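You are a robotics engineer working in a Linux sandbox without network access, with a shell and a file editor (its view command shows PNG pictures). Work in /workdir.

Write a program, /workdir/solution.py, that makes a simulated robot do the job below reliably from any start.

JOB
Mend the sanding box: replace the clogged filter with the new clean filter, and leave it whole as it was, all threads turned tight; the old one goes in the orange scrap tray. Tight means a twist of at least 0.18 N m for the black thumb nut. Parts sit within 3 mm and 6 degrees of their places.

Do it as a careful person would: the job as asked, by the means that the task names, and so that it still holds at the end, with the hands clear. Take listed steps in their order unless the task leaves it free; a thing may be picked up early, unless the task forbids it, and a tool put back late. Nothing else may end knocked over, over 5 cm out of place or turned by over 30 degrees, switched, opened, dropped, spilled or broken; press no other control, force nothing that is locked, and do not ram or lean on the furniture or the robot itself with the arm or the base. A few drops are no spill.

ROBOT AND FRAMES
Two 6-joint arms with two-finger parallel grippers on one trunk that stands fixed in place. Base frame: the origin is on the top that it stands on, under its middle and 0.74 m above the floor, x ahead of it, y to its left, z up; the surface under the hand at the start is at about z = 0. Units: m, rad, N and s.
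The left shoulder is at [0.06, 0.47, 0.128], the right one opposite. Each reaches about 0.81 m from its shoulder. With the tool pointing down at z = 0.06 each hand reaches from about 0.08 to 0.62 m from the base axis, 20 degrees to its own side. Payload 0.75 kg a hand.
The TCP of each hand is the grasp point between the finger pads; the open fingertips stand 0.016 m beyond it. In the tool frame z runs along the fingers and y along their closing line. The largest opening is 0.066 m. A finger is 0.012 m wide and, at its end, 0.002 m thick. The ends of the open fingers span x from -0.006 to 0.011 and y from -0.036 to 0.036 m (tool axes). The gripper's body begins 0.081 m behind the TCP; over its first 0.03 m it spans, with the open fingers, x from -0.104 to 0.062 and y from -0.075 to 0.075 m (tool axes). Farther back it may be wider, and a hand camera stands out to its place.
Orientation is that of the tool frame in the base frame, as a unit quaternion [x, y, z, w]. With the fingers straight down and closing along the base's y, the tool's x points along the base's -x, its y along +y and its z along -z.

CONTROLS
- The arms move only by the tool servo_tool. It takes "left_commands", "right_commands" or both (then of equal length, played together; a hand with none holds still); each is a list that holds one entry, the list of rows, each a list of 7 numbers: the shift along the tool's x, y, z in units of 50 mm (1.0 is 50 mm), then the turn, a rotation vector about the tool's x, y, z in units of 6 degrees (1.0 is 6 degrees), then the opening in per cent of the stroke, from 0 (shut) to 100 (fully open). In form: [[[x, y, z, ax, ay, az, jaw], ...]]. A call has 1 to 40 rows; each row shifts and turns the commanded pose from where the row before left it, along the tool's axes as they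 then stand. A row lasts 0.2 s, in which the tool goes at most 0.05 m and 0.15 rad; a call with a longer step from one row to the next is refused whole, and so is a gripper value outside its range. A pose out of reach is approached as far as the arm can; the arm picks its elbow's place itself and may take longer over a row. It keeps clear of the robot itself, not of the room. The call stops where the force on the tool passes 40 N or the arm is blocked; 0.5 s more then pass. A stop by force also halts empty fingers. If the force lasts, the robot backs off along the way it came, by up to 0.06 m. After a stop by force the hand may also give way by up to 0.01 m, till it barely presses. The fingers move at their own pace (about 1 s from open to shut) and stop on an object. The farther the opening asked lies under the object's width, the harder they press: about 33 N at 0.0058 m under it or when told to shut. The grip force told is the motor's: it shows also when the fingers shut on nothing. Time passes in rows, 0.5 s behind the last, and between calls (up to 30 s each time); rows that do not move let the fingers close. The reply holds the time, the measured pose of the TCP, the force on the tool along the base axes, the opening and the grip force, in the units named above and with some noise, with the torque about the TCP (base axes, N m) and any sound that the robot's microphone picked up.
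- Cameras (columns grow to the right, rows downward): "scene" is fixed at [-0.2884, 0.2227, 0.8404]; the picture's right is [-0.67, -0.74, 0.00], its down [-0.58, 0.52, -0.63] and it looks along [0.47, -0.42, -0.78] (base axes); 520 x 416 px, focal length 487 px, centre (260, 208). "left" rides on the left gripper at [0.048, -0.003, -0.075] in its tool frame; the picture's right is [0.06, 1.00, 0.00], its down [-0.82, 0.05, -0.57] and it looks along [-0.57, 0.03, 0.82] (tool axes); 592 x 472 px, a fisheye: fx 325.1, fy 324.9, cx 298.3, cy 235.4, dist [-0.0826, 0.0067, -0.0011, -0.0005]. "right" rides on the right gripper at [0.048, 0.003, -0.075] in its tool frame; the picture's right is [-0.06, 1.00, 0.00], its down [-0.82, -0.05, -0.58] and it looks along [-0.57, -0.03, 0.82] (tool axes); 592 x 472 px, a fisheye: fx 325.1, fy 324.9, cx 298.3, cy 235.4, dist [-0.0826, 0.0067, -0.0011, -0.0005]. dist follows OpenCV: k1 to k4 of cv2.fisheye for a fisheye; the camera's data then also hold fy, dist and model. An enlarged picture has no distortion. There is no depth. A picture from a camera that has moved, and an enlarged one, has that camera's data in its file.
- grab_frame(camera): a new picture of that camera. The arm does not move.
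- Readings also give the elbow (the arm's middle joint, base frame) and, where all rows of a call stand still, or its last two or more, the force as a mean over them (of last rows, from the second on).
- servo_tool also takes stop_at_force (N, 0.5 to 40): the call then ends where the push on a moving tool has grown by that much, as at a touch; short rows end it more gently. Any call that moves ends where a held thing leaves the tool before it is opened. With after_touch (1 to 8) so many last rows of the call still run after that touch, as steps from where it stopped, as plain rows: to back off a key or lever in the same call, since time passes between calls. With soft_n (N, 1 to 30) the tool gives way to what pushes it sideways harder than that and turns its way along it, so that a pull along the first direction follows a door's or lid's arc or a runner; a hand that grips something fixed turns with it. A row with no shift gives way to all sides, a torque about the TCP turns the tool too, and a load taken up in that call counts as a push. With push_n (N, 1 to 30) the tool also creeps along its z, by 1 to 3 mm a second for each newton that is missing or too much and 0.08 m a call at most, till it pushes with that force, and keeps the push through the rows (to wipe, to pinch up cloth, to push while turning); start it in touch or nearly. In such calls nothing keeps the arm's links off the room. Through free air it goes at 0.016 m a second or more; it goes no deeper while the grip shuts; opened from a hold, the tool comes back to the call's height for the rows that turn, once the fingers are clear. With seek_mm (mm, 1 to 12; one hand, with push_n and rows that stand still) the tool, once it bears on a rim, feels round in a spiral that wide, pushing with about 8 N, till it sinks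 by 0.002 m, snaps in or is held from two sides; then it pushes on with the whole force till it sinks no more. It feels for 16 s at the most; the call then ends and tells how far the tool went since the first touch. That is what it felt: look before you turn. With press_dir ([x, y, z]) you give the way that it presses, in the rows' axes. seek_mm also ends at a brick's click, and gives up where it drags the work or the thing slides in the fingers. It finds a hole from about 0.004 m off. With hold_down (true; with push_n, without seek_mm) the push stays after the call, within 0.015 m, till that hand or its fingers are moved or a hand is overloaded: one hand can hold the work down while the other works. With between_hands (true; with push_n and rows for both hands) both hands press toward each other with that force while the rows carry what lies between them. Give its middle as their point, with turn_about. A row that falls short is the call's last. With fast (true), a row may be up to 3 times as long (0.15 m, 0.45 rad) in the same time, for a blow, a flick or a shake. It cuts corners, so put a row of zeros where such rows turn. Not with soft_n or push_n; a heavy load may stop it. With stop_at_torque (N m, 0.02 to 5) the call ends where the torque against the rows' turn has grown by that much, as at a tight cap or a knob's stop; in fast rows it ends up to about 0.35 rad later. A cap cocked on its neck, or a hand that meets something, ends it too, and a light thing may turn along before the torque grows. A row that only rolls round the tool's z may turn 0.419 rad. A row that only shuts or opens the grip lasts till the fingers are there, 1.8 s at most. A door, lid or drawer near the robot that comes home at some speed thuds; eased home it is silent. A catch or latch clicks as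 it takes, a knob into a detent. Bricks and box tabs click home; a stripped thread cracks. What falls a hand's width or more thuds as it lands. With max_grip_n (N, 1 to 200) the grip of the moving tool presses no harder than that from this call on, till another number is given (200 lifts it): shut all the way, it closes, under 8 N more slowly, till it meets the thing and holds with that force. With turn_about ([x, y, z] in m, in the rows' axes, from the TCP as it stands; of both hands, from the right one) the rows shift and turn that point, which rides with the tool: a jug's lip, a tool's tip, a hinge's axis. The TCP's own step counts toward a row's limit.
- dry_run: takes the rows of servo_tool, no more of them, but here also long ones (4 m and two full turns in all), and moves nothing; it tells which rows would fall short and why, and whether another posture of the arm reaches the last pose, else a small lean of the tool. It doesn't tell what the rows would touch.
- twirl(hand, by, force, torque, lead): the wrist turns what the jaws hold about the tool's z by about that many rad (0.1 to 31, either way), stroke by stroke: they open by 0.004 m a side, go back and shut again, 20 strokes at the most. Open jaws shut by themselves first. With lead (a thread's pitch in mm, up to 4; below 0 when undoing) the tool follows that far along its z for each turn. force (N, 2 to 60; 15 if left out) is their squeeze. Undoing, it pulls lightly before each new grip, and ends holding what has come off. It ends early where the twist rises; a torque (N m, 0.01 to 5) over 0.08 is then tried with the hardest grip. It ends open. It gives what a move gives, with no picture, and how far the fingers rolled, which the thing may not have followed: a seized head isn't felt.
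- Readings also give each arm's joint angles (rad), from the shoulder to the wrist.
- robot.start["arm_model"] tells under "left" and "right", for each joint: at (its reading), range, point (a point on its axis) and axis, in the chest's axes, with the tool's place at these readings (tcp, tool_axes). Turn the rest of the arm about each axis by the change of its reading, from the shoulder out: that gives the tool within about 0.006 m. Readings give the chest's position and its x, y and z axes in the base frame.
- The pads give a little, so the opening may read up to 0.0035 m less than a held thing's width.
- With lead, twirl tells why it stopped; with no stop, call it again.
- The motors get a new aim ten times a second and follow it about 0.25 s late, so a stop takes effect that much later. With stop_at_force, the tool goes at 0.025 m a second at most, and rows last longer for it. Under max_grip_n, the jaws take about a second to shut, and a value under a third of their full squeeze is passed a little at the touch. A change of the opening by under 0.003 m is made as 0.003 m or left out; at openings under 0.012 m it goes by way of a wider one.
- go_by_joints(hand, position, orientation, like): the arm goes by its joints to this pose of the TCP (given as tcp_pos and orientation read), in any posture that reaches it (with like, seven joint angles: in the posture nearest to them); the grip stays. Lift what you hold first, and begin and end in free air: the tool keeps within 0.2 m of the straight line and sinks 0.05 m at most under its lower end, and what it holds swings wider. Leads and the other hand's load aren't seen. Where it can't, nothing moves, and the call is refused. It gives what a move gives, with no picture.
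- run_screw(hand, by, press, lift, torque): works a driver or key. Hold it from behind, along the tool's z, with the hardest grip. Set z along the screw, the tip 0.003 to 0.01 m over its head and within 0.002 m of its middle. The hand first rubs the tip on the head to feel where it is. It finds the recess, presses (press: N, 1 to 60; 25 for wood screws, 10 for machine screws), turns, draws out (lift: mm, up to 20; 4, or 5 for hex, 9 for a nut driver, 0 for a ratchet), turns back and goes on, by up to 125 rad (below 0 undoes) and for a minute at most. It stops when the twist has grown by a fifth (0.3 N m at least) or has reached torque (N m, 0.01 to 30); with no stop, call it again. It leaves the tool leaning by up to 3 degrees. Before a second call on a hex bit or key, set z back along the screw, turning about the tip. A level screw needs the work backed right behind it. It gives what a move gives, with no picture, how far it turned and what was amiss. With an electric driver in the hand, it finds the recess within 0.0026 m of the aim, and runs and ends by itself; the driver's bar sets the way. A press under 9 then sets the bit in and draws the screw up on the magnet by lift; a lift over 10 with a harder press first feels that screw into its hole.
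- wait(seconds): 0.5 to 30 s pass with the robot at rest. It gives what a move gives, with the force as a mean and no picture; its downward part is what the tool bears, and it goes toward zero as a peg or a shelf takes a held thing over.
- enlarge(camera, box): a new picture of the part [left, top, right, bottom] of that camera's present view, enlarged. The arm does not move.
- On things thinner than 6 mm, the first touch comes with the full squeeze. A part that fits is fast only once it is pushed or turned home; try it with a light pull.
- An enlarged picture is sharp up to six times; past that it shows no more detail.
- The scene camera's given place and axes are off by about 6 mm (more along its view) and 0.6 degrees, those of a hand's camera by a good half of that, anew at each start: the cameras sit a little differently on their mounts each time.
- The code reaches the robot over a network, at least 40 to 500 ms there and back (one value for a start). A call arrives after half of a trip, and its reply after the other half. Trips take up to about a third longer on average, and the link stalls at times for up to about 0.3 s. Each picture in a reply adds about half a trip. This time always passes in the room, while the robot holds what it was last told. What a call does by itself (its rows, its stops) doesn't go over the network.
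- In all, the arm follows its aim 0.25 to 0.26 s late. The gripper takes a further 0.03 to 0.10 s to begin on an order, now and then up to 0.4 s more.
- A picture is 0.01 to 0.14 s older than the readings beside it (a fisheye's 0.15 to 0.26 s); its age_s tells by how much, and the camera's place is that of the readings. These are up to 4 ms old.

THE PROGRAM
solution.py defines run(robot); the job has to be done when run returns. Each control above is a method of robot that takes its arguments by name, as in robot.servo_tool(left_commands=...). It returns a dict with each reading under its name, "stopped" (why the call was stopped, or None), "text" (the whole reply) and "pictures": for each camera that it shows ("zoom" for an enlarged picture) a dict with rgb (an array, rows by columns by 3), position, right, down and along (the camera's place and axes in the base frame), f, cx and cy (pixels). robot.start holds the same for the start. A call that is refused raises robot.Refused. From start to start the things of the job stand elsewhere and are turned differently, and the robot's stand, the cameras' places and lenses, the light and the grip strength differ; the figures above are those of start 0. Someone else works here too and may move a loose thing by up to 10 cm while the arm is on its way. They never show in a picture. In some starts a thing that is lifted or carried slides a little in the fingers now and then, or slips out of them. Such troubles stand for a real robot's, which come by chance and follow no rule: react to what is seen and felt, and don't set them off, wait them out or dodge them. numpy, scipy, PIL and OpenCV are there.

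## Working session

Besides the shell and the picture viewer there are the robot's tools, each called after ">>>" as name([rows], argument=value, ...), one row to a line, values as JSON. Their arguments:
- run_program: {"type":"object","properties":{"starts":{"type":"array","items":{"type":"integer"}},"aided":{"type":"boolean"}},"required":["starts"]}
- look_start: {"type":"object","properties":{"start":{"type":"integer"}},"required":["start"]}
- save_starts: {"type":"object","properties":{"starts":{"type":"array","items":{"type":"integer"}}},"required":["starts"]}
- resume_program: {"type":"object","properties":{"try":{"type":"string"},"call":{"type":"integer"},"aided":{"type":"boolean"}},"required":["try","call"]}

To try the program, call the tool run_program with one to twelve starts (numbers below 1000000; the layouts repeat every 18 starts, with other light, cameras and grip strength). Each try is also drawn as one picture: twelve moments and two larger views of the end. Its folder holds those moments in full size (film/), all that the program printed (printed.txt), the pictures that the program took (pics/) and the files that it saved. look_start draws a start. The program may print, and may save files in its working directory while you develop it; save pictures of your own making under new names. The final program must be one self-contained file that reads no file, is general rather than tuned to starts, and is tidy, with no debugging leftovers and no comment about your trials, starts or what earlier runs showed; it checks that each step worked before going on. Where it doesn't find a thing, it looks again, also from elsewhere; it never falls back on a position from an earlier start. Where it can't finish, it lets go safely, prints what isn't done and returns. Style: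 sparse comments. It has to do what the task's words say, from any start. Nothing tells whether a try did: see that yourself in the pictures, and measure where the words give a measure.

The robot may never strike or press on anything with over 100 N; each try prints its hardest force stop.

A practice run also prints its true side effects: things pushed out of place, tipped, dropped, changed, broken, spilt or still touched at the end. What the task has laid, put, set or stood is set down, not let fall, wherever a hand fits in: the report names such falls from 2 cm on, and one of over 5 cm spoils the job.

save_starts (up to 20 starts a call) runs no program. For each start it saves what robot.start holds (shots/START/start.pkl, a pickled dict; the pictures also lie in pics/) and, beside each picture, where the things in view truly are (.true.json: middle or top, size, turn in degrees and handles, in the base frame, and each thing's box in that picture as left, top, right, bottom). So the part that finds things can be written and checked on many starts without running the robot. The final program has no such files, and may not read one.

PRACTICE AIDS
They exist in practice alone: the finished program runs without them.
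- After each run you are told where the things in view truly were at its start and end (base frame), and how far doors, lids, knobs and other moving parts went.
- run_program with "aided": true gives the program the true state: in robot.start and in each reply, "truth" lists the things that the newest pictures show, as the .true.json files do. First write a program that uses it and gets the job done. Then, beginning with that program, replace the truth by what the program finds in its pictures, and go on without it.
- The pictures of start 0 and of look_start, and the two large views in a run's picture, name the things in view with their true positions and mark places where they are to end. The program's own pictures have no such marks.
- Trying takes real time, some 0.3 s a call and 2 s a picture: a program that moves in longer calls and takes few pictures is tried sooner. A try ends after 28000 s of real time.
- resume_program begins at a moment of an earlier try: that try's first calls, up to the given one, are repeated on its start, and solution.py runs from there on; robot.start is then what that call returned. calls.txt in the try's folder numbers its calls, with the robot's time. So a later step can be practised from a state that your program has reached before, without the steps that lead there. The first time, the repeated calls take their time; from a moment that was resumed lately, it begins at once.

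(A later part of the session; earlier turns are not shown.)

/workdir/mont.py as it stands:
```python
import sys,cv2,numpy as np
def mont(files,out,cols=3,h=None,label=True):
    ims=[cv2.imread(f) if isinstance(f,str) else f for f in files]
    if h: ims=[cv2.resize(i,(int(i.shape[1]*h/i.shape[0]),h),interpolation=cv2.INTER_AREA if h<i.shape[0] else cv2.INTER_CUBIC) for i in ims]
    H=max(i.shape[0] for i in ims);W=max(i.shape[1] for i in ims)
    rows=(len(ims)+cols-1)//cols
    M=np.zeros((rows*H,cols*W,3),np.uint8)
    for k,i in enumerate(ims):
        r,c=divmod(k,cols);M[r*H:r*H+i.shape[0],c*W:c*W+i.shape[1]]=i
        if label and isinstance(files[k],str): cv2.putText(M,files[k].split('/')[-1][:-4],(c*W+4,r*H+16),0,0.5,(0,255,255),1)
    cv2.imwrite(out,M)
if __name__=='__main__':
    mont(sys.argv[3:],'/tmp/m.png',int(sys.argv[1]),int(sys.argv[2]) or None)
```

View /tmp/m.png

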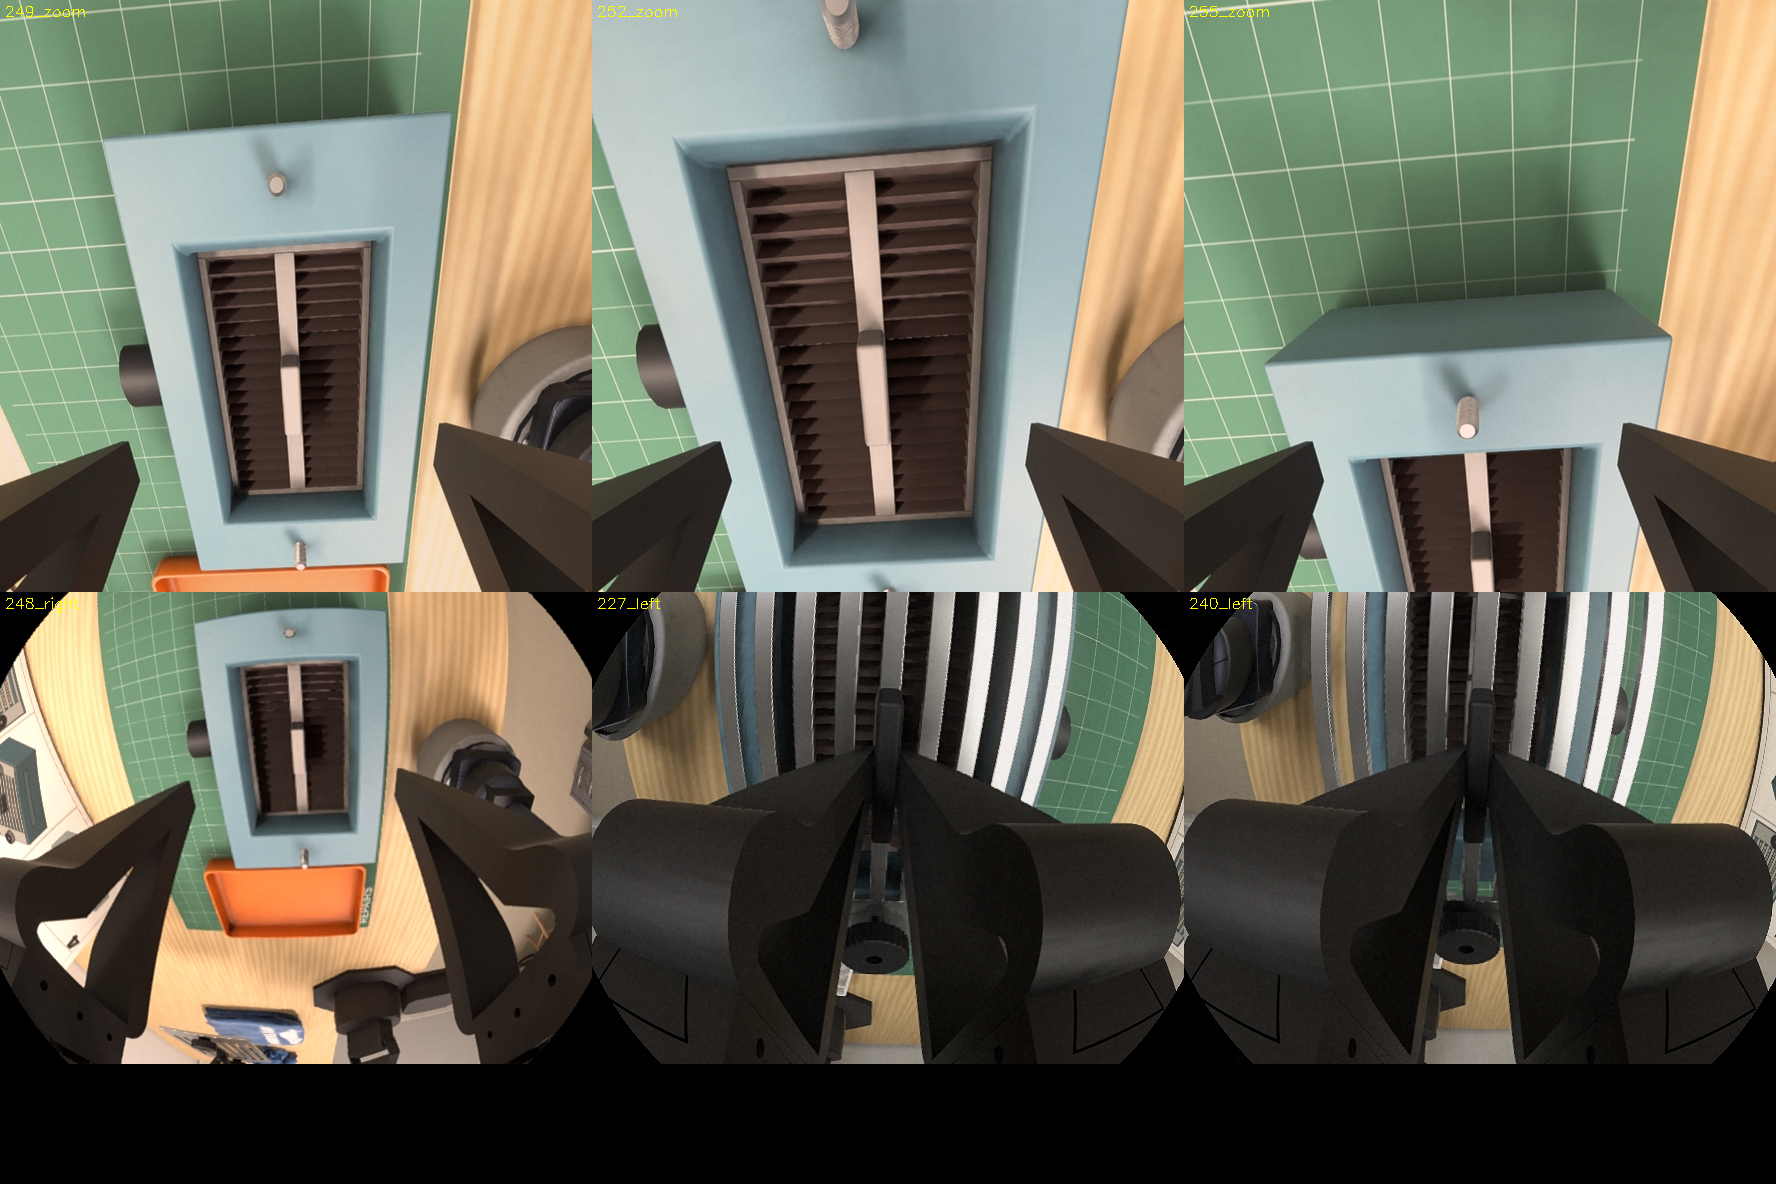

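```bash
cd /workdir; ls; wc -l src/*; cat mk.sh; cat src/a_geom.py src/b_vision.py
```

```text
__pycache__
dev
mk.sh
mont.py
pics
runs
shots
solution.py
src
start0
   93 src/a_geom.py
  197 src/b_vision.py
   52 src/c_shapes.py
  154 src/d_arm.py
   31 src/z_dev.py
  527 total
#!/bin/bash
cd /workdir; cat src/a_geom.py src/b_vision.py src/c_shapes.py src/d_arm.py "$@" src/z_dev.py > solution.py; python3 -m py_compile solution.py
"""Replaces the filter of the sanding box.

Each hand camera is calibrated on its own fingers. Edge models of the parts, fitted to its pictures, give
the tool's true pose, and the arm is then brought to its aim joint by joint, through the joints' friction.
"""
from itertools import combinations

import cv2
import numpy as np
from scipy.spatial.transform import Rotation

MM = 1e-3
DEG = np.pi / 180


class Trouble(Exception):
    pass


# ---------------------------------------------------------------- poses

def pose(R=None, p=(0, 0, 0)):
    T = np.eye(4)
    if R is not None:
        T[:3, :3] = R
    T[:3, 3] = p
    return T


def shift(x=0.0, y=0.0, z=0.0):
    return pose(p=(x, y, z))


def inv(T):
    return pose(T[:3, :3].T, -T[:3, :3].T @ T[:3, 3])


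def apply(T, P):
    return np.asarray(P) @ T[:3, :3].T + T[:3, 3]


def turn(v):
    return Rotation.from_rotvec(v).as_matrix()


def turn_of(R):
    return Rotation.from_matrix(R).as_rotvec()


def from_vector(v):
    return pose(turn(v[3:]), v[:3])


def to_vector(T):
    return np.r_[T[:3, 3], turn_of(T[:3, :3])]


def gap(A, B):
    """Shift and turn from A to B, both in the base axes."""
    return np.r_[B[:3, 3] - A[:3, 3], turn_of(B[:3, :3] @ A[:3, :3].T)]


def moved(T, d):
    return pose(turn(d[3:]) @ T[:3, :3], T[:3, 3] + d[:3])


def level(p, yaw):
    return pose(turn([0, 0, yaw]), p)


def downward(p, yaw):
    """A tool pose with the fingers straight down and the camera looking along yaw."""
    return pose(turn([0, 0, yaw]) @ np.diag([-1.0, 1, -1]), p)


def yaw_of(T):
    return np.arctan2(T[1, 0] - T[0, 1], T[0, 0] + T[1, 1])


def heading(tool):
    return np.arctan2(-tool[1, 0], -tool[0, 0])


def tilt_of(T):
    return np.arccos(min(1.0, abs(T[2, 2])))


def wrap(a, period=2 * np.pi):
    return (a + period / 2) % period - period / 2


norm = np.linalg.norm


# ---------------------------------------------------------------- pictures and edge fitting

class View:
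    def __init__(self, picture):
        self.rgb = picture['rgb']
        self.h, self.w = self.rgb.shape[:2]
        self.f = np.array([picture['f'], picture.get('fy', picture['f'])])
        self.c = np.array([picture['cx'], picture['cy']], float)
        self.dist = picture['dist'] if picture.get('model') == 'fisheye' else None
        axes = np.array([picture['right'], picture['down'], picture['along']]).T
        self.camera = pose(Rotation.from_matrix(axes).as_matrix(), picture['position'])
        self.smooth = cv2.GaussianBlur(self.rgb.astype(np.float32), (0, 0), 0.7)
        self.free = np.zeros((self.h, self.w), np.uint8)
        self.free[4:-4, 4:-4] = 1
        if self.dist is not None:
            rows, cols = np.ogrid[:self.h, :self.w]
            self.free[np.hypot(cols - self.c[0], rows - self.c[1]) > 305] = 0

    def bend(self, t):
        k, s = self.dist, t * t
        return 1 + s * (k[0] + s * (k[1] + s * (k[2] + s * k[3])))

    def project(self, P):
        if self.dist is None:
            return P[..., :2] / np.maximum(P[..., 2:], MM) * self.f + self.c
        r = np.hypot(P[..., 0], P[..., 1]) + 1e-9
        t = np.minimum(np.arctan2(r, P[..., 2]), 1.5)
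        return P[..., :2] * (t * self.bend(t) / r)[..., None] * self.f + self.c

    def sample(self, uv, image=None):
        uv = uv.astype(np.float32)
        return cv2.remap(self.smooth if image is None else image, uv[..., 0], uv[..., 1], cv2.INTER_LINEAR,
                         borderMode=cv2.BORDER_REPLICATE)

    def shows(self, uv):
        ij = np.clip(uv, 0, [self.w - 1, self.h - 1]).astype(int)
        return self.free[ij[..., 1], ij[..., 0]] > 0

    def from_above(self, centre, half, res):
        """The level plane through centre as a picture whose columns run along x and rows along y."""
        steps = np.arange(-round(half / res), round(half / res) + 1) * res
        X, Y = np.meshgrid(steps, steps)
        uv = self.project(apply(inv(self.camera), np.stack([X, Y, 0 * X], -1) + centre))
        return self.sample(uv), self.shows(uv)


class Shape:
    """Edge samples (place, direction, inner side, 1 if brighter inside, -1 if darker, 0 if unknown) and blocks."""

    def __init__(self, edges, blocks=()):
        self.edges = np.vstack(edges)
        self.blocks = np.array(blocks).reshape(-1, 2, 3)

    def __add__(self, other):
        return Shape([self.edges, other.edges], np.vstack([self.blocks, other.blocks]))

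    def shifted(self, *by):
        edges = self.edges.copy()
        edges[:, :3] += by
        return Shape([edges], self.blocks + by)


def line(a, b, inward, sign=0, step=3.0, trim=1.5):
    a, b = np.array(a, float), np.array(b, float)
    length = norm(b - a)
    d = (b - a) / length
    along = np.linspace(trim, length - trim, max(2, round(length / step)))
    return np.array([[*((a + t * d) * MM), *d, *inward, sign] for t in along])


def rectangle(x, y, z, sign=0, step=3.0, trim=2.0):
    return np.vstack([line((-x, s * y, z), (x, s * y, z), (0, -s, 0), sign, step, trim) for s in (1, -1)]
                     + [line((s * x, -y, z), (s * x, y, z), (-s, 0, 0), sign, step, trim) for s in (1, -1)])


def circle(centre, radius, sign, count):
    a = (np.arange(count) + 0.5) * 2 * np.pi / count
    u = np.c_[np.cos(a), np.sin(a), 0 * a]
    return np.c_[(np.array(centre) + radius * u) * MM, -u[:, 1], u[:, 0], 0 * a, -u, np.full(count, sign)]


def block(x0, x1, y0, y1, z0, z1):
    return np.array([[x0, y0, z0], [x1, y1, z1]]) * MM


def hidden(P, eye, blocks, margin):
    if len(blocks) == 0:
        return np.zeros(len(P), bool)
    d = eye - P
    d = np.where(np.abs(d) < 1e-9, 1e-9, d)[:, None]
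    a, b = (blocks[:, 0] - margin - P[:, None]) / d, (blocks[:, 1] + margin - P[:, None]) / d
    enter, leave = np.minimum(a, b).max(2), np.maximum(a, b).min(2)
    return ((leave > np.maximum(enter, 0) + 0.004) & (enter < 1)).any(1)


def visible_edges(view, shape, T, others):
    """The samples in sight with the shape at T in the camera's frame, their pixels and their inward normals."""
    E = shape.edges
    P = apply(T, E[:, :3])
    uv = view.project(P)
    ok = view.shows(uv) & (P[:, 2] > 0.01) & ~hidden(E[:, :3], inv(T)[:3, 3], shape.blocks, -0.2 * MM)
    for other, U in others:
        ok &= ~hidden(apply(inv(U), P), inv(U)[:3, 3], other.blocks, 1.5 * MM)
    E, P, uv = E[ok], P[ok], uv[ok]
    t = view.project(P + E[:, 3:6] @ T[:3, :3].T * 1e-4) - uv
    n = np.c_[-t[:, 1], t[:, 0]] / (norm(t, axis=1)[:, None] + 1e-12)
    inner = view.project(P + E[:, 6:9] @ T[:3, :3].T * 1e-4) - uv
    return E, P, uv, n * np.where((n * inner).sum(1) < 0, -1, 1)[:, None]


def nearest_edges(view, uv, n, sign, reach):
    s = np.arange(-reach - 1, reach + 1.01, 0.5)
    across = uv[:, None] + n[:, None] * s[None, :, None]
    along = np.c_[-n[:, 1], n[:, 0]][:, None]
    profile = sum(view.sample(across + along * k) for k in (-1.2, 0, 1.2)) / 3
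    g, s = profile[:, 2:] - profile[:, :-2], s[1:-1]
    m = np.where(sign[:, None] == 0, np.sqrt((g ** 2).mean(2)), np.maximum(g.mean(2) * sign[:, None], 0))
    peak = (m[:, 1:-1] >= m[:, :-2]) & (m[:, 1:-1] > m[:, 2:])
    k = (peak * np.sqrt(m[:, 1:-1]) * np.exp(-0.5 * (s[1:-1] / reach) ** 2)).argmax(1) + 1
    i = np.arange(len(m))
    a, b, c, found = m[i, k - 1], m[i, k], m[i, k + 1], peak[i, k - 1]
    return s[k] + 0.25 * (a - c) / np.minimum(a - 2 * b + c, -1e-6) * found, b * found


class Fit:
    def __init__(self, T, share=0.0, count=0):
        self.T, self.share, self.count = T, share, count
        self.merit = share * share * count


def fit(view, shape, prior, sigma, reaches=(10, 8, 6, 4, 3, 2, 2), start=None, pivot=None, others=(), contrast=6.0):
    """Fits a shape's pose in the camera's frame; sigma is the prior's spread along and about the pivot's axes."""
    pivot = prior if pivot is None else pivot
    back, sigma = inv(pivot), np.asarray(sigma, float)
    T = prior if start is None else start
    for reach in reaches:
        E, P, uv, n = visible_edges(view, shape, T, others)
        if len(E) < 10:
            return Fit(T)
        off, strength = nearest_edges(view, uv, n, E[:, 9], reach)
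        trust = strength ** 2 / (strength ** 2 + contrast ** 2)
        g = np.stack([((view.project(P + d * 1e-5) - uv) * n).sum(1) / 1e-5 for d in pivot[:3, :3].T], 1)
        J = np.c_[g, np.cross(apply(back, P), g)]
        x, dx = to_vector(back @ T @ inv(prior) @ pivot), np.zeros(6)
        for width in (reach / 2, reach / 3, reach / 5):
            w = trust / (1 + ((off - J @ dx) / width) ** 2) ** 1.5 / max(1, reach / 2) ** 2
            dx = np.linalg.solve(J.T @ (J * w[:, None]) + np.diag(sigma ** -2), J.T @ (w * off) - x / sigma ** 2)
        T = pivot @ from_vector(dx) @ back @ T
    agree = trust * np.exp(-(off - J @ dx) ** 2)
    view.marks = (uv, agree)  #dev
    return Fit(T, agree.mean(), len(E))


def candidates(view, shape, centre, radius, yaws, heights=(0.0,), count=8, res=1.25 * MM):
    """Level poses within radius of centre at which the shape's top edges match the picture best."""
    E = shape.edges[(np.abs(shape.edges[:, 2]) < 2 * MM) & (np.abs(shape.edges[:, 5]) < 0.1)]
    half = round(norm(E[:, :2], axis=1).max() / res) + 1
    stencils = []
    for yaw in yaws:
        R = turn([0, 0, yaw])[:2, :2]
        ij, n = np.round(E[:, :2] @ R.T / res).astype(int) + half, E[:, 6:8] @ R.T
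        doubled = np.c_[n[:, 0] ** 2 - n[:, 1] ** 2, 2 * n[:, 0] * n[:, 1]]
        stencil = np.zeros((2 * half + 1, 2 * half + 1, 4), np.float32)
        np.add.at(stencil, (ij[:, 1], ij[:, 0]), np.c_[n * E[:, 9:], doubled * (E[:, 9:] == 0)])
        stencils.append(stencil)
    peaks = []
    for dz in heights:
        middle = np.asarray(centre) + [0, 0, dz]
        image, shown = view.from_above(middle, radius + half * res, res)
        gx, gy = (cv2.Sobel(image, cv2.CV_32F, *d) / 8 for d in ((1, 0), (0, 1)))
        lx, ly = gx.mean(2), gy.mean(2)
        size, power = np.hypot(lx, ly) + 5, (gx ** 2 + gy ** 2).mean(2) + 16
        field = np.dstack([lx / size, ly / size, (gx ** 2 - gy ** 2).mean(2) / power, 2 * (gx * gy).mean(2) / power])
        field = cv2.GaussianBlur((field * shown[..., None]).astype(np.float32), (0, 0), 1.0)
        for yaw, stencil in zip(yaws, stencils):
            score = cv2.matchTemplate(field, stencil, cv2.TM_CCORR)
            rows, cols = np.nonzero(score >= cv2.dilate(score, np.ones((7, 7), np.uint8)))
            for k in np.argsort(-score[rows, cols])[:4]:
                xy = (np.array([cols[k], rows[k]]) - score.shape[0] // 2) * res
                peaks.append((score[rows[k], cols[k]], middle + [*xy, 0], yaw))
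    best = []
    for _, p, yaw in sorted(peaks, key=lambda peak: -peak[0]):
        if all(norm(p - q) > 6 * MM or abs(wrap(yaw - a, np.pi)) > 8 * DEG for q, a in best):
            best.append((p, yaw))
            if len(best) == count:
                break
    return [level(p, yaw) for p, yaw in best]


def search(view, shape, centre, radius, yaws, heights=(0.0,), lean=0.06, **options):
    """The best fit among the candidates."""
    sigma = [0.01, 0.01, max(0.002, np.ptp(heights)), lean, lean, 0.1]
    fits = [fit(view, shape, inv(view.camera) @ T, sigma, (8, 6, 6, 4, 4, 3, 2, 2), **options)
            for T in candidates(view, shape, centre, radius, yaws, heights)]
    return max(fits, key=lambda f: f.merit)
```

```bash
cd /workdir; cat src/c_shapes.py src/d_arm.py src/z_dev.py; cat dev/e5.py; cat dev/ld.py
```

```text
# ---------------------------------------------------------------- the parts, in mm

STUD_X = 78 * MM
NUT_HEIGHT = 15 * MM
PLATE = 3 * MM


def grille_shape():
    """Origin: the middle of the plate's upper face."""
    edges = []
    slats = 12.25 * np.arange(-4, 5)
    for s in (1, -1):
        edges += [line((-64, y + 3 * s, 0), (64, y + 3 * s, 0), (0, -s, 0), 1, 6, 3) for y in slats]
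        edges += [line((64 * s, y + 3, 0), (64 * s, y + 9.25, 0), (s, 0, 0), 1, 2) for y in slats[:-1]]
        edges += [line((92 * s, -52, 0), (92 * s, 52, 0), (-s, 0, 0))]
        edges += [line((64 * s, 52 * t, 0), (92 * s, 52 * t, 0), (0, -t, 0), 0, 4) for t in (1, -1)]
    blocks = [block(-64, 64, y - 3, y + 3, -3, 0) for y in slats]
    return Shape(edges, blocks + [block(64, 92, -52, 52, -3, 0), block(-92, -64, -52, 52, -3, 0),
                                  block(-20, 20, -3, 3, 0, 18)])


def nut_shape():
    """Origin: the middle of the upper face."""
    return Shape([circle((0, 0, 0), 13.8, 0, 36)],
                 [block(-a, a, -b, b, -15, 0) for a, b in ((13, 5), (5, 13), (10, 10))])


def filter_shape():
    """Origin: the middle of the frame's upper face."""
    edges = [rectangle(59, 35, 0, 1)]
    for s in (1, -1):
        edges += [line((-56, 32 * s, 0), (56, 32 * s, 0), (0, s, 0), 1),
                  line((-56, 4 * s, 0), (56, 4 * s, 0), (0, -s, 0), 1)]
        edges += [line((56 * s, 4 * t, 0), (56 * s, 32 * t, 0), (s, 0, 0), 1) for t in (1, -1)]
    return Shape(edges, [block(-59, 59, -35, 35, -23, 0), block(-16, 16, -4, 4, 0, 16)])


def finger_shape(opening):
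    """The outline that the hand's camera sees, in the tool's frame."""
    edges, y = [], opening / 2 / MM - 0.1
    for s in (1, -1):
        edges += [line((8.68, s * y, 16), (-1.13, s * y, 16), (0, s, 0), -1, 2, 2),
                  line((-1.13, s * y, 16), (-19.35, s * (y + 5.1), -34), (0, s, 0), -1, 1.8, 2),
                  line((8.68, s * (y + 2.14), 16), (14.66, s * (y + 15.25), -14), (0, 0, -1), -1, 1.4)]
    return Shape(edges)


FINGER_HULLS = ([(8.7, 0, 16), (-1.1, 0, 16), (8.7, 2.1, 16), (-32, 8.6, -68), (19, 24, -34), (19, 5, -34)],
                [(21, 5, -30), (21, 45, -30), (-32, 8.6, -68), (-32, 60, -68), (21, 5, -68), (21, 70, -68)])
GRILLE, NUT, FILTER = grille_shape(), nut_shape(), filter_shape()


# ---------------------------------------------------------------- an arm and its camera

JOINTS = [0, 1, 3, 4, 5, 6]
FRICTION = np.array([1.5, 17, 6.5, 2.5, 2.5, 2.0]) * 1e-3  # rad by which each joint trails its command
STROKE = 0.066


class Arm:
    def __init__(self, robot, name):
        self.robot, self.name, self.side = robot, name, 1 if name == 'left' else -1
        model = robot.start['arm_model'][name]
        chest = pose(np.array(robot.start['chest axes']).T, robot.start['chest position'])
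        self.home = np.array(model['at'])[JOINTS]
        self.limits = np.array(model['range'])[JOINTS]
        self.points = apply(chest, np.array(model['point'])[JOINTS])
        axes = np.array(model['axis'])[JOINTS] @ chest[:3, :3].T
        self.axes = axes / norm(axes, axis=1)[:, None]
        tool = chest @ pose(np.array(model['tool_axes']).T, model['tcp'])
        self.home_tool = pose(Rotation.from_matrix(tool[:3, :3]).as_matrix(), tool[:3, 3])
        self.shoulder = self.points[1]
        along = np.array([-0.5736, 0.0342 * self.side, 0.8184])
        right = np.array([0.0598 * self.side, 0.9982, 0])
        axes = Rotation.from_matrix(np.array([right, np.cross(along, right), along]).T).as_matrix()
        self.given_mount = self.mount = pose(axes, [0.048, -0.003 * self.side, -0.075])
        self.error = np.zeros(6)  # from the tool as it is read to the tool as it truly stands
        self.lead = np.zeros(6)  # of the joints' commands over their readings
        self.jaw = STROKE
        self.take(robot.start)

    def forward(self, q):
        T, columns = np.eye(4), []
        for axis, point, angle in zip(self.axes, self.points, q - self.home):
            columns.append((T[:3, :3] @ axis, apply(T, point)))
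            R = turn(axis * angle)
            T = T @ pose(R, point - R @ point)
        T = T @ self.home_tool
        return T, np.array([np.r_[np.cross(a, T[:3, 3] - p), a] for a, p in columns]).T

    def solve(self, target, q):
        for _ in range(40):
            T, J = self.forward(q)
            miss = gap(T, target)
            if np.abs(miss).max() < 1e-6:
                break
            step = np.linalg.solve(J.T @ J + 1e-5 * np.eye(6), J.T @ miss)
            q = q + step * min(1, 0.3 / np.abs(step).max())
        return q

    def take(self, reply):
        self.reply = reply
        get = lambda key: reply[f'{self.name}_{key}']
        self.read = pose(Rotation.from_quat(get('orientation')).as_matrix(), get('tcp_pos'))
        self.q = self.solve(self.read, np.array(get('joint angles'))[JOINTS])
        self.opening, self.force = get('opening'), np.array(get('wrist_force'))

    @property
    def tool(self):
        return moved(self.read, self.error)

    def rows(self, path, pace):
        rows = []
        for A, B in zip(path, path[1:]):
            d, r = B[:3, 3] - A[:3, 3], turn_of(A[:3, :3].T @ B[:3, :3])
            count = int(max(1, np.ceil(norm(d) / pace), np.ceil(norm(r) / min(0.14, 8 * pace))))
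            for i in range(count):
                R = A[:3, :3] @ turn(r * i / count)
                rows.append([*(R.T @ d / count / 0.05), *(r / count / (6 * DEG))])
        return rows

    def send(self, rows, **options):
        before = self.q
        jaw = float(np.clip(100 * self.jaw / STROKE, 0, 100))
        rows = [[float(v) for v in row] + [jaw] for row in rows]
        for i in range(0, len(rows), 40):
            self.take(self.robot.servo_tool(**{self.name + '_commands': [rows[i:i + 40]]}, **options))
            if self.reply['stopped']:
                note(self.name, 'stopped', self.reply['stopped'])  #dev
                break
        return self.q - before

    def step(self, target, pace=0.02, free=True, **options):
        """One move towards a true tool pose, each joint's command leading by its friction."""
        aim = self.solve(moved(target, -self.error), self.q)
        way = aim - self.q
        moving = np.abs(way) > 0.6e-3
        lead = np.where(moving, np.sign(way) * FRICTION, np.clip(self.lead, -0.7 * FRICTION, 0.7 * FRICTION))
        lead = np.where(moving & (self.lead * np.sign(way) > FRICTION) & free, self.lead, lead)
        path = [self.forward(q)[0] for q in (self.q + self.lead, self.q + lead, aim + lead)]
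        if norm(gap(path[1], path[2])[:3]) < 0.004:
            del path[1]
        went = self.send(self.rows(path, pace), **options)
        self.lead = lead + way - went
        if self.reply['stopped']:
            self.lead = np.zeros(6)
        elif free:
            self.lead = np.where(moving & (went * np.sign(way) > 1e-3), np.sign(way) * FRICTION, self.lead)
            self.lead = np.clip(self.lead, -FRICTION - 0.004, FRICTION + 0.004)
        trace(self, 'step', target)  #dev

    def off(self, target):
        d = gap(self.tool, target)
        return norm(d[:2]), abs(d[2]), norm(d[3:])

    def settle(self, target, across=0.5 * MM, height=1.2 * MM, angle=0.5 * DEG, tries=10, pace=0.02):
        for _ in range(tries):
            if all(np.less(self.off(target), (across, height, angle))):
                return True
            self.step(target, pace)
        return all(np.less(self.off(target), (across, height, angle)))

    def grip(self, opening, **options):
        self.jaw = opening
        self.lead = self.lead - self.send([[0] * 6], **options)

    def picture(self):
        view = View(self.robot.grab_frame(camera=self.name)['pictures'][self.name])
        view.read = view.camera @ inv(self.given_mount)
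        view.camera = moved(view.read, self.error) @ self.mount
        keep(self, view)  #dev
        return view

    def look(self):
        view = self.picture()
        fingers = np.zeros_like(view.free)
        t = np.linspace(0, 1, 6)[:, None]
        for s in (1, -1):
            for hull in FINGER_HULLS:
                P = apply(inv(self.mount), (np.array(hull) * MM + [0, self.opening / 2, 0]) * [1, s, 1])
                for corners in combinations(P, 3):
                    rim = np.vstack([a + (b - a) * t for a, b in zip(corners, corners[1:] + corners[:1])])
                    cv2.fillPoly(fingers, [np.round(view.project(rim)).astype(np.int32)], 1)
        view.free[cv2.dilate(fingers, np.ones((7, 7), np.uint8)) > 0] = 0
        return view

    def calibrate(self):
        """Finds the camera's true place on the hand from the outline of the open fingers."""
        view, shape = self.picture(), finger_shape(self.opening)
        prior = inv(self.given_mount)
        sigma = [0.004, 0.004, 0.008, 0.005, 0.005, 0.005]
        starts = [shift(x, y, z) @ prior for x in (-0.004, 0, 0.004) for y in (-0.004, 0, 0.004)
                  for z in (-0.008, 0, 0.008)]
        best = max((fit(view, shape, prior, sigma, (14, 10, 6, 4, 2, 2), start, np.eye(4)) for start in starts),
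                   key=lambda f: f.merit)
        note(self.name, 'mount', best.share, best.count, to_vector(prior @ inv(best.T)) * UNITS)  #dev
        if best.share > 0.85:
            self.mount = inv(best.T)
        return best.share > 0.85

    def learn(self, view, found, place):
        """Takes the tool's true pose from a fit of a thing whose place is known."""
        view.camera = place @ inv(found.T)
        self.error = gap(view.read, view.camera @ inv(self.mount))


import pickle
np.set_printoptions(precision=2, suppress=True, linewidth=200)
UNITS = np.array([1e3, 1e3, 1e3, 57.3, 57.3, 57.3])
LOG = []
DEV = dict(n=0)
def note(*a):
    with open('notes.txt', 'a') as f:
        print('%d %.0f' % (DEV['n'], DEV.get('t', 0)), *[round(float(x), 2) if isinstance(x, (float, np.floating)) else x for x in a], file=f)
def trace(arm, what, target):
    with open('trace.txt', 'a') as f:
        print(DEV['n'], arm.reply.get('clock'), arm.name[0], what, arm.tool[:3, 3] * 1e3, 'miss', -gap(arm.tool, target) * UNITS, 'lead', (arm.lead * 1e3).round(0), 'F', arm.force, 'op %.1f' % (arm.opening * 1e3), file=f)
def keep(arm, view):
    LOG.append(dict(call=DEV['n'], n=arm.name, mount=arm.mount.copy(), error=arm.error.copy(), op=arm.opening, read=view.read, camera=view.camera, tag=DEV.get('tag'), truth=DEV.get('truth')))
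class Spy:
    def __init__(s, robot):
        s.robot = robot; s.start = robot.start; s.Refused = robot.Refused
    def __getattr__(s, name):
        def call(**k):
            r = getattr(s.robot, name)(**k); DEV['n'] += 1
            DEV['t'] = r.get('clock', DEV.get('t', 0))
            if 'truth' in r: DEV['truth'] = r['truth']
            return r
        return call
def truth(name):
    return [(t['centre'], t['yaw'], t['tilt']) for t in DEV['truth'] if t['name'] == name]
def run(robot):
    try:
        main(Spy(robot))
    finally:
        pickle.dump(LOG, open('log.pkl', 'wb'))
def say(a,r):
    a.take(r);a.lead[:]=0
    t=r['text'].split('\n')
    note('REPLY',r['stopped'],[x for x in t if not x.startswith(('left_','right_','chest','clock'))],a.tool[:3,3]*1e3,'tilt',tilt_of(a.tool)/DEG,'head',heading(a.tool)/DEG,'op',a.opening*1e3,a.force,r[a.name+'_moment'],truth('black thumb nut'))
    return r['text']
def main(robot):
  W=level([0.16,-0.045,0.087],-np.pi/2)
  closed=GRILLE+NUT.shifted(STUD_X,0,NUT_HEIGHT)+NUT.shifted(-STUD_X,0,NUT_HEIGHT)
  arms={}
  for n in ('left','right'):
    a=arms[n]=Arm(robot,n);s=a.side
    a.step(downward([0.27,0.3*s,0.26],0));a.step(downward([0.27,0.34*s,0.14],0));a.calibrate()
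    a.step(downward([0.22,0.25*s,0.25],-1.0*s))
  for n in ('left','right'):
    a=arms[n];s=a.side
    a.settle(downward([0.16,-0.045+0.05*s,0.22],-np.pi/2*s),.004,.004,.05)
    v=a.look();f=search(v,closed,W[:3,3],0.04,-np.pi/2+np.arange(-9,10,3)*DEG,(-.014,-.007,0,.007,.014))
    a.learn(v,f,W);note('box',f.share,f.count,a.error*UNITS)
    def fix():
        v=a.look();f=fit(v,GRILLE,inv(v.camera)@W,[.005]*3+[.03]*3);a.learn(v,f,W);note('box',f.share,f.count,a.error*UNITS)
    at=lambda z,yaw=-np.pi/2*s:downward(apply(W,[-STUD_X*s,0,z]),yaw)
    a.jaw=0.045
    a.settle(at(0.05));fix();a.settle(at(0.034));fix()
    for z in (.028,.022,.0195):a.step(at(z))
    a.settle(at(.0195));fix()
    up=0
    for i in range(5):
        a.jaw=0.042;a.settle(at(.0195+up))
        r=robot.twirl(hand=a.name,by=-25.1,force=15,torque=0.5,lead=-1.0);t=say(a,r);up+=.004
        if a.opening<0.032:break
    a.jaw=0;fix();robot.enlarge(camera=n,box=[220,110,380,270])
    a.step(shift(z=.01)@a.tool,0.005);a.step(shift(z=.01)@a.tool,0.005);fix();robot.enlarge(camera=n,box=[220,110,380,270])
    a.step(at(.07));fix();robot.enlarge(camera=n,box=[220,110,380,270])
    P=lambda z:downward([0.30,-0.045+0.06*s,z],-np.pi/2*s)
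    a.settle(P(.15),.002,.002);a.look();a.settle(P(.06));a.look();a.step(P(.04),.01);a.step(P(.03),.005);a.settle(P(.0295));a.look();a.grip(.045);a.look();note(truth('black thumb nut'))
    a.step(P(.06),.01);a.look();a.step(P(.2))
    if n=='right':a.step(downward([0.22,0.25*s,0.25],-1.0*s))
    else:a.step(downward([0.22,0.28*s,0.25],-1.0*s))
  a=arms['left'];s=1
  at=lambda z,dx=0:downward(apply(W,[0.0038+dx,0,z]),-np.pi/2)
  a.jaw=.066;a.settle(at(.12,-.03),.002,.002);fix();robot.enlarge(camera='left',box=[170,0,430,260]);a.jaw=.025;a.settle(at(.05));fix();a.step(at(.035));a.step(at(.025),.005);a.settle(at(.0195));fix()
  a.grip(0,max_grip_n=30);note('op',a.opening*1e3);fix();robot.enlarge(camera='left',box=[150,0,450,300])
  for z in (.023,.027,.032,.038,.045,.06):
      a.step(at(z),.005);a.look();note(truth('slatted grille'))
  a.step(at(.12));a.look()
  a.step(downward([0.28,0.3,0.2],-np.pi/2));a.look()
  a=arms['right']
  for p,y in (([0.16,-0.07,0.2],90),([0.16,-0.045,0.14],90),([0.16,-0.123,0.14],90),([0.2,-0.06,0.18],30)):
      a.jaw=.066;a.settle(downward(p,y*DEG),.002,.002);a.look();robot.enlarge(camera='right',box=[160,0,440,280])
import pickle,numpy as np,cv2,sys
sys.path.insert(0,'/workdir');sys.path.insert(0,'/workdir/dev')
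from mont import mont
np.set_printoptions(precision=4,suppress=True,linewidth=200)
def pics(run,n=None,tag=None):
    return [l for l in pickle.load(open(f'/workdir/runs/{run}/log.pkl','rb')) if l['k']=='pic' and (n is None or l['n']==n) and (tag is None or l['tag']==tag)]
def bgr(l): return np.ascontiguousarray(l['p']['rgb'][...,::-1])
```

```bash
cd /workdir; ls runs; ls runs/008_start0; ls runs/008_start0/pics | tail -40; cd runs/008_start0/pics; python3 /workdir/mont.py 2 472 248_right.png 251_right.png 254_right.png 262_right.png
```

```text
002_start4
003_start4
004_start4
005_start0
005_start14
005_start4
006_start0
006_start14
007_start0
008_start0
calls.txt
film
film.png
log.pkl
notes.txt
pics
printed.txt
solution.py
trace.txt
221_left.json
221_left.png
225_left.json
225_left.png
227_left.json
227_left.png
228_zoom.json
228_zoom.png
230_left.json
230_left.png
232_left.json
232_left.png
234_left.json
234_left.png
236_left.json
236_left.png
238_left.json
238_left.png
240_left.json
240_left.png
242_left.json
242_left.png
244_left.json
244_left.png
248_right.json
248_right.png
249_zoom.json
249_zoom.png
251_right.json
251_right.png
252_zoom.json
252_zoom.png
254_right.json
254_right.png
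255_zoom.json
255_zoom.png
262_right.json
262_right.png
263_zoom.json
263_zoom.png
```

View /tmp/m.png

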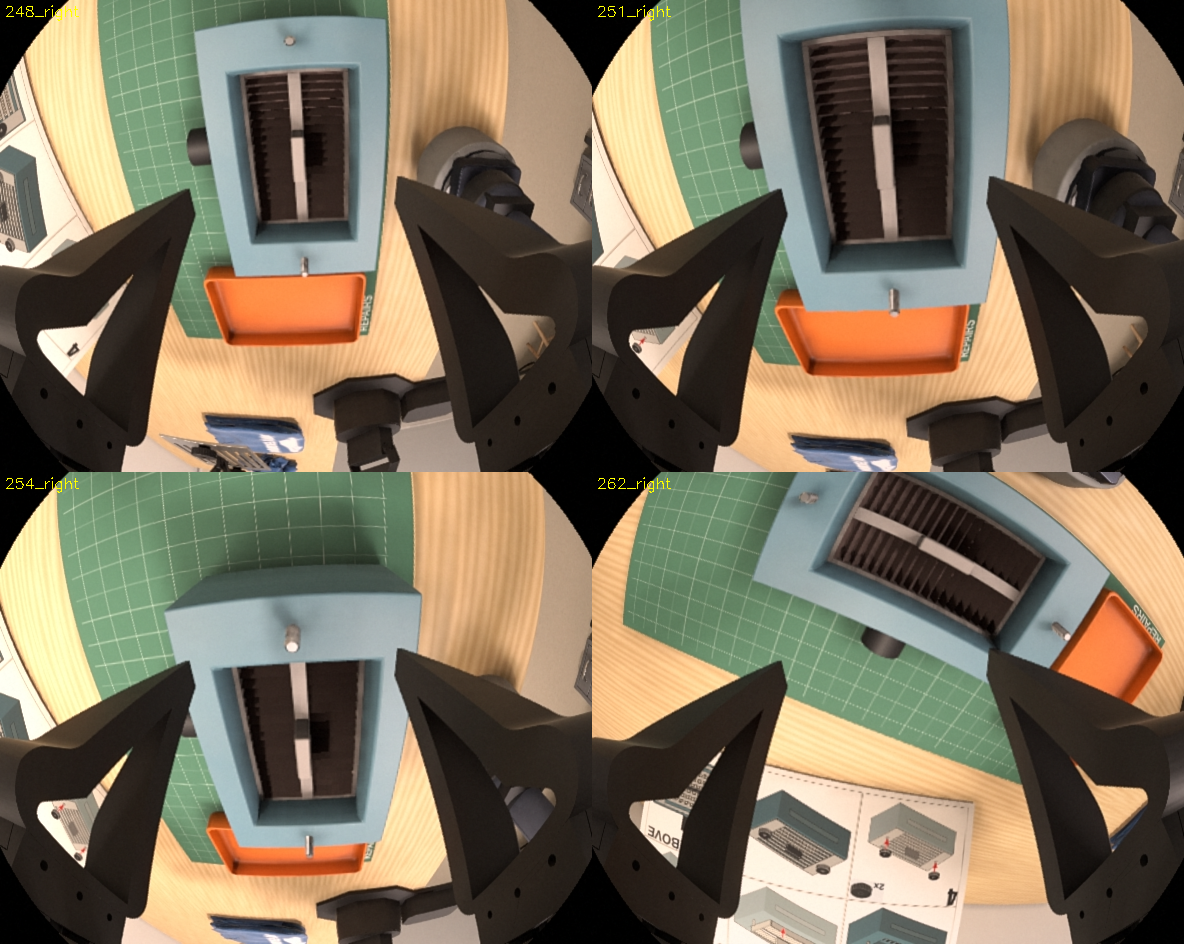

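```bash
cd /workdir; ls dev; ls runs/004_start4/pics runs/003_start4/pics runs/002_start4/pics| head -120; cat shots/0/*.true.json | head -150; ls shots/0 shots/0/*
```

```text
boxfit.py
e1.py
e2.py
e3.py
e4.py
e5.py
err.pkl
fing.pkl
fing.py
fing2.py
kin.py
ld.py
lib0.py
plot.py
vis.py
runs/002_start4/pics:
000_left.json
000_left.png
000_right.json
000_right.png
000_scene.json
000_scene.png

runs/003_start4/pics:
000_left.json
000_left.png
000_right.json
000_right.png
000_scene.json
000_scene.png
001_zoom.json
001_zoom.png
002_zoom.json
002_zoom.png
003_zoom.json
003_zoom.png
004_zoom.json
004_zoom.png
005_zoom.json
005_zoom.png
006_zoom.json
006_zoom.png
009_left.json
009_left.png

runs/004_start4/pics:
000_left.json
000_left.png
000_right.json
000_right.png
000_scene.json
000_scene.png
010_left.json
010_left.png
019_left.json
019_left.png
030_left.json
030_left.png
041_left.json
041_left.png
112_left.json
112_left.png
123_left.json
123_left.png
134_left.json
134_left.png
136_left.json
136_left.png
138_left.json
138_left.png
shots/0/start.pkl

shots/0:
pics
start.pkl

shots/0/pics:
000_left.json
000_left.png
000_left.true.json
000_right.json
000_right.png
000_right.true.json
000_scene.json
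000_scene.png
000_scene.true.jsoncat: 'shots/0/*.true.json': No such file or directory
```

```bash
cd /workdir/runs/008_start0/pics; python3 /workdir/mont.py 2 600 249_zoom.png 252_zoom.png 255_zoom.png 263_zoom.png
```

```text
(no output)
```

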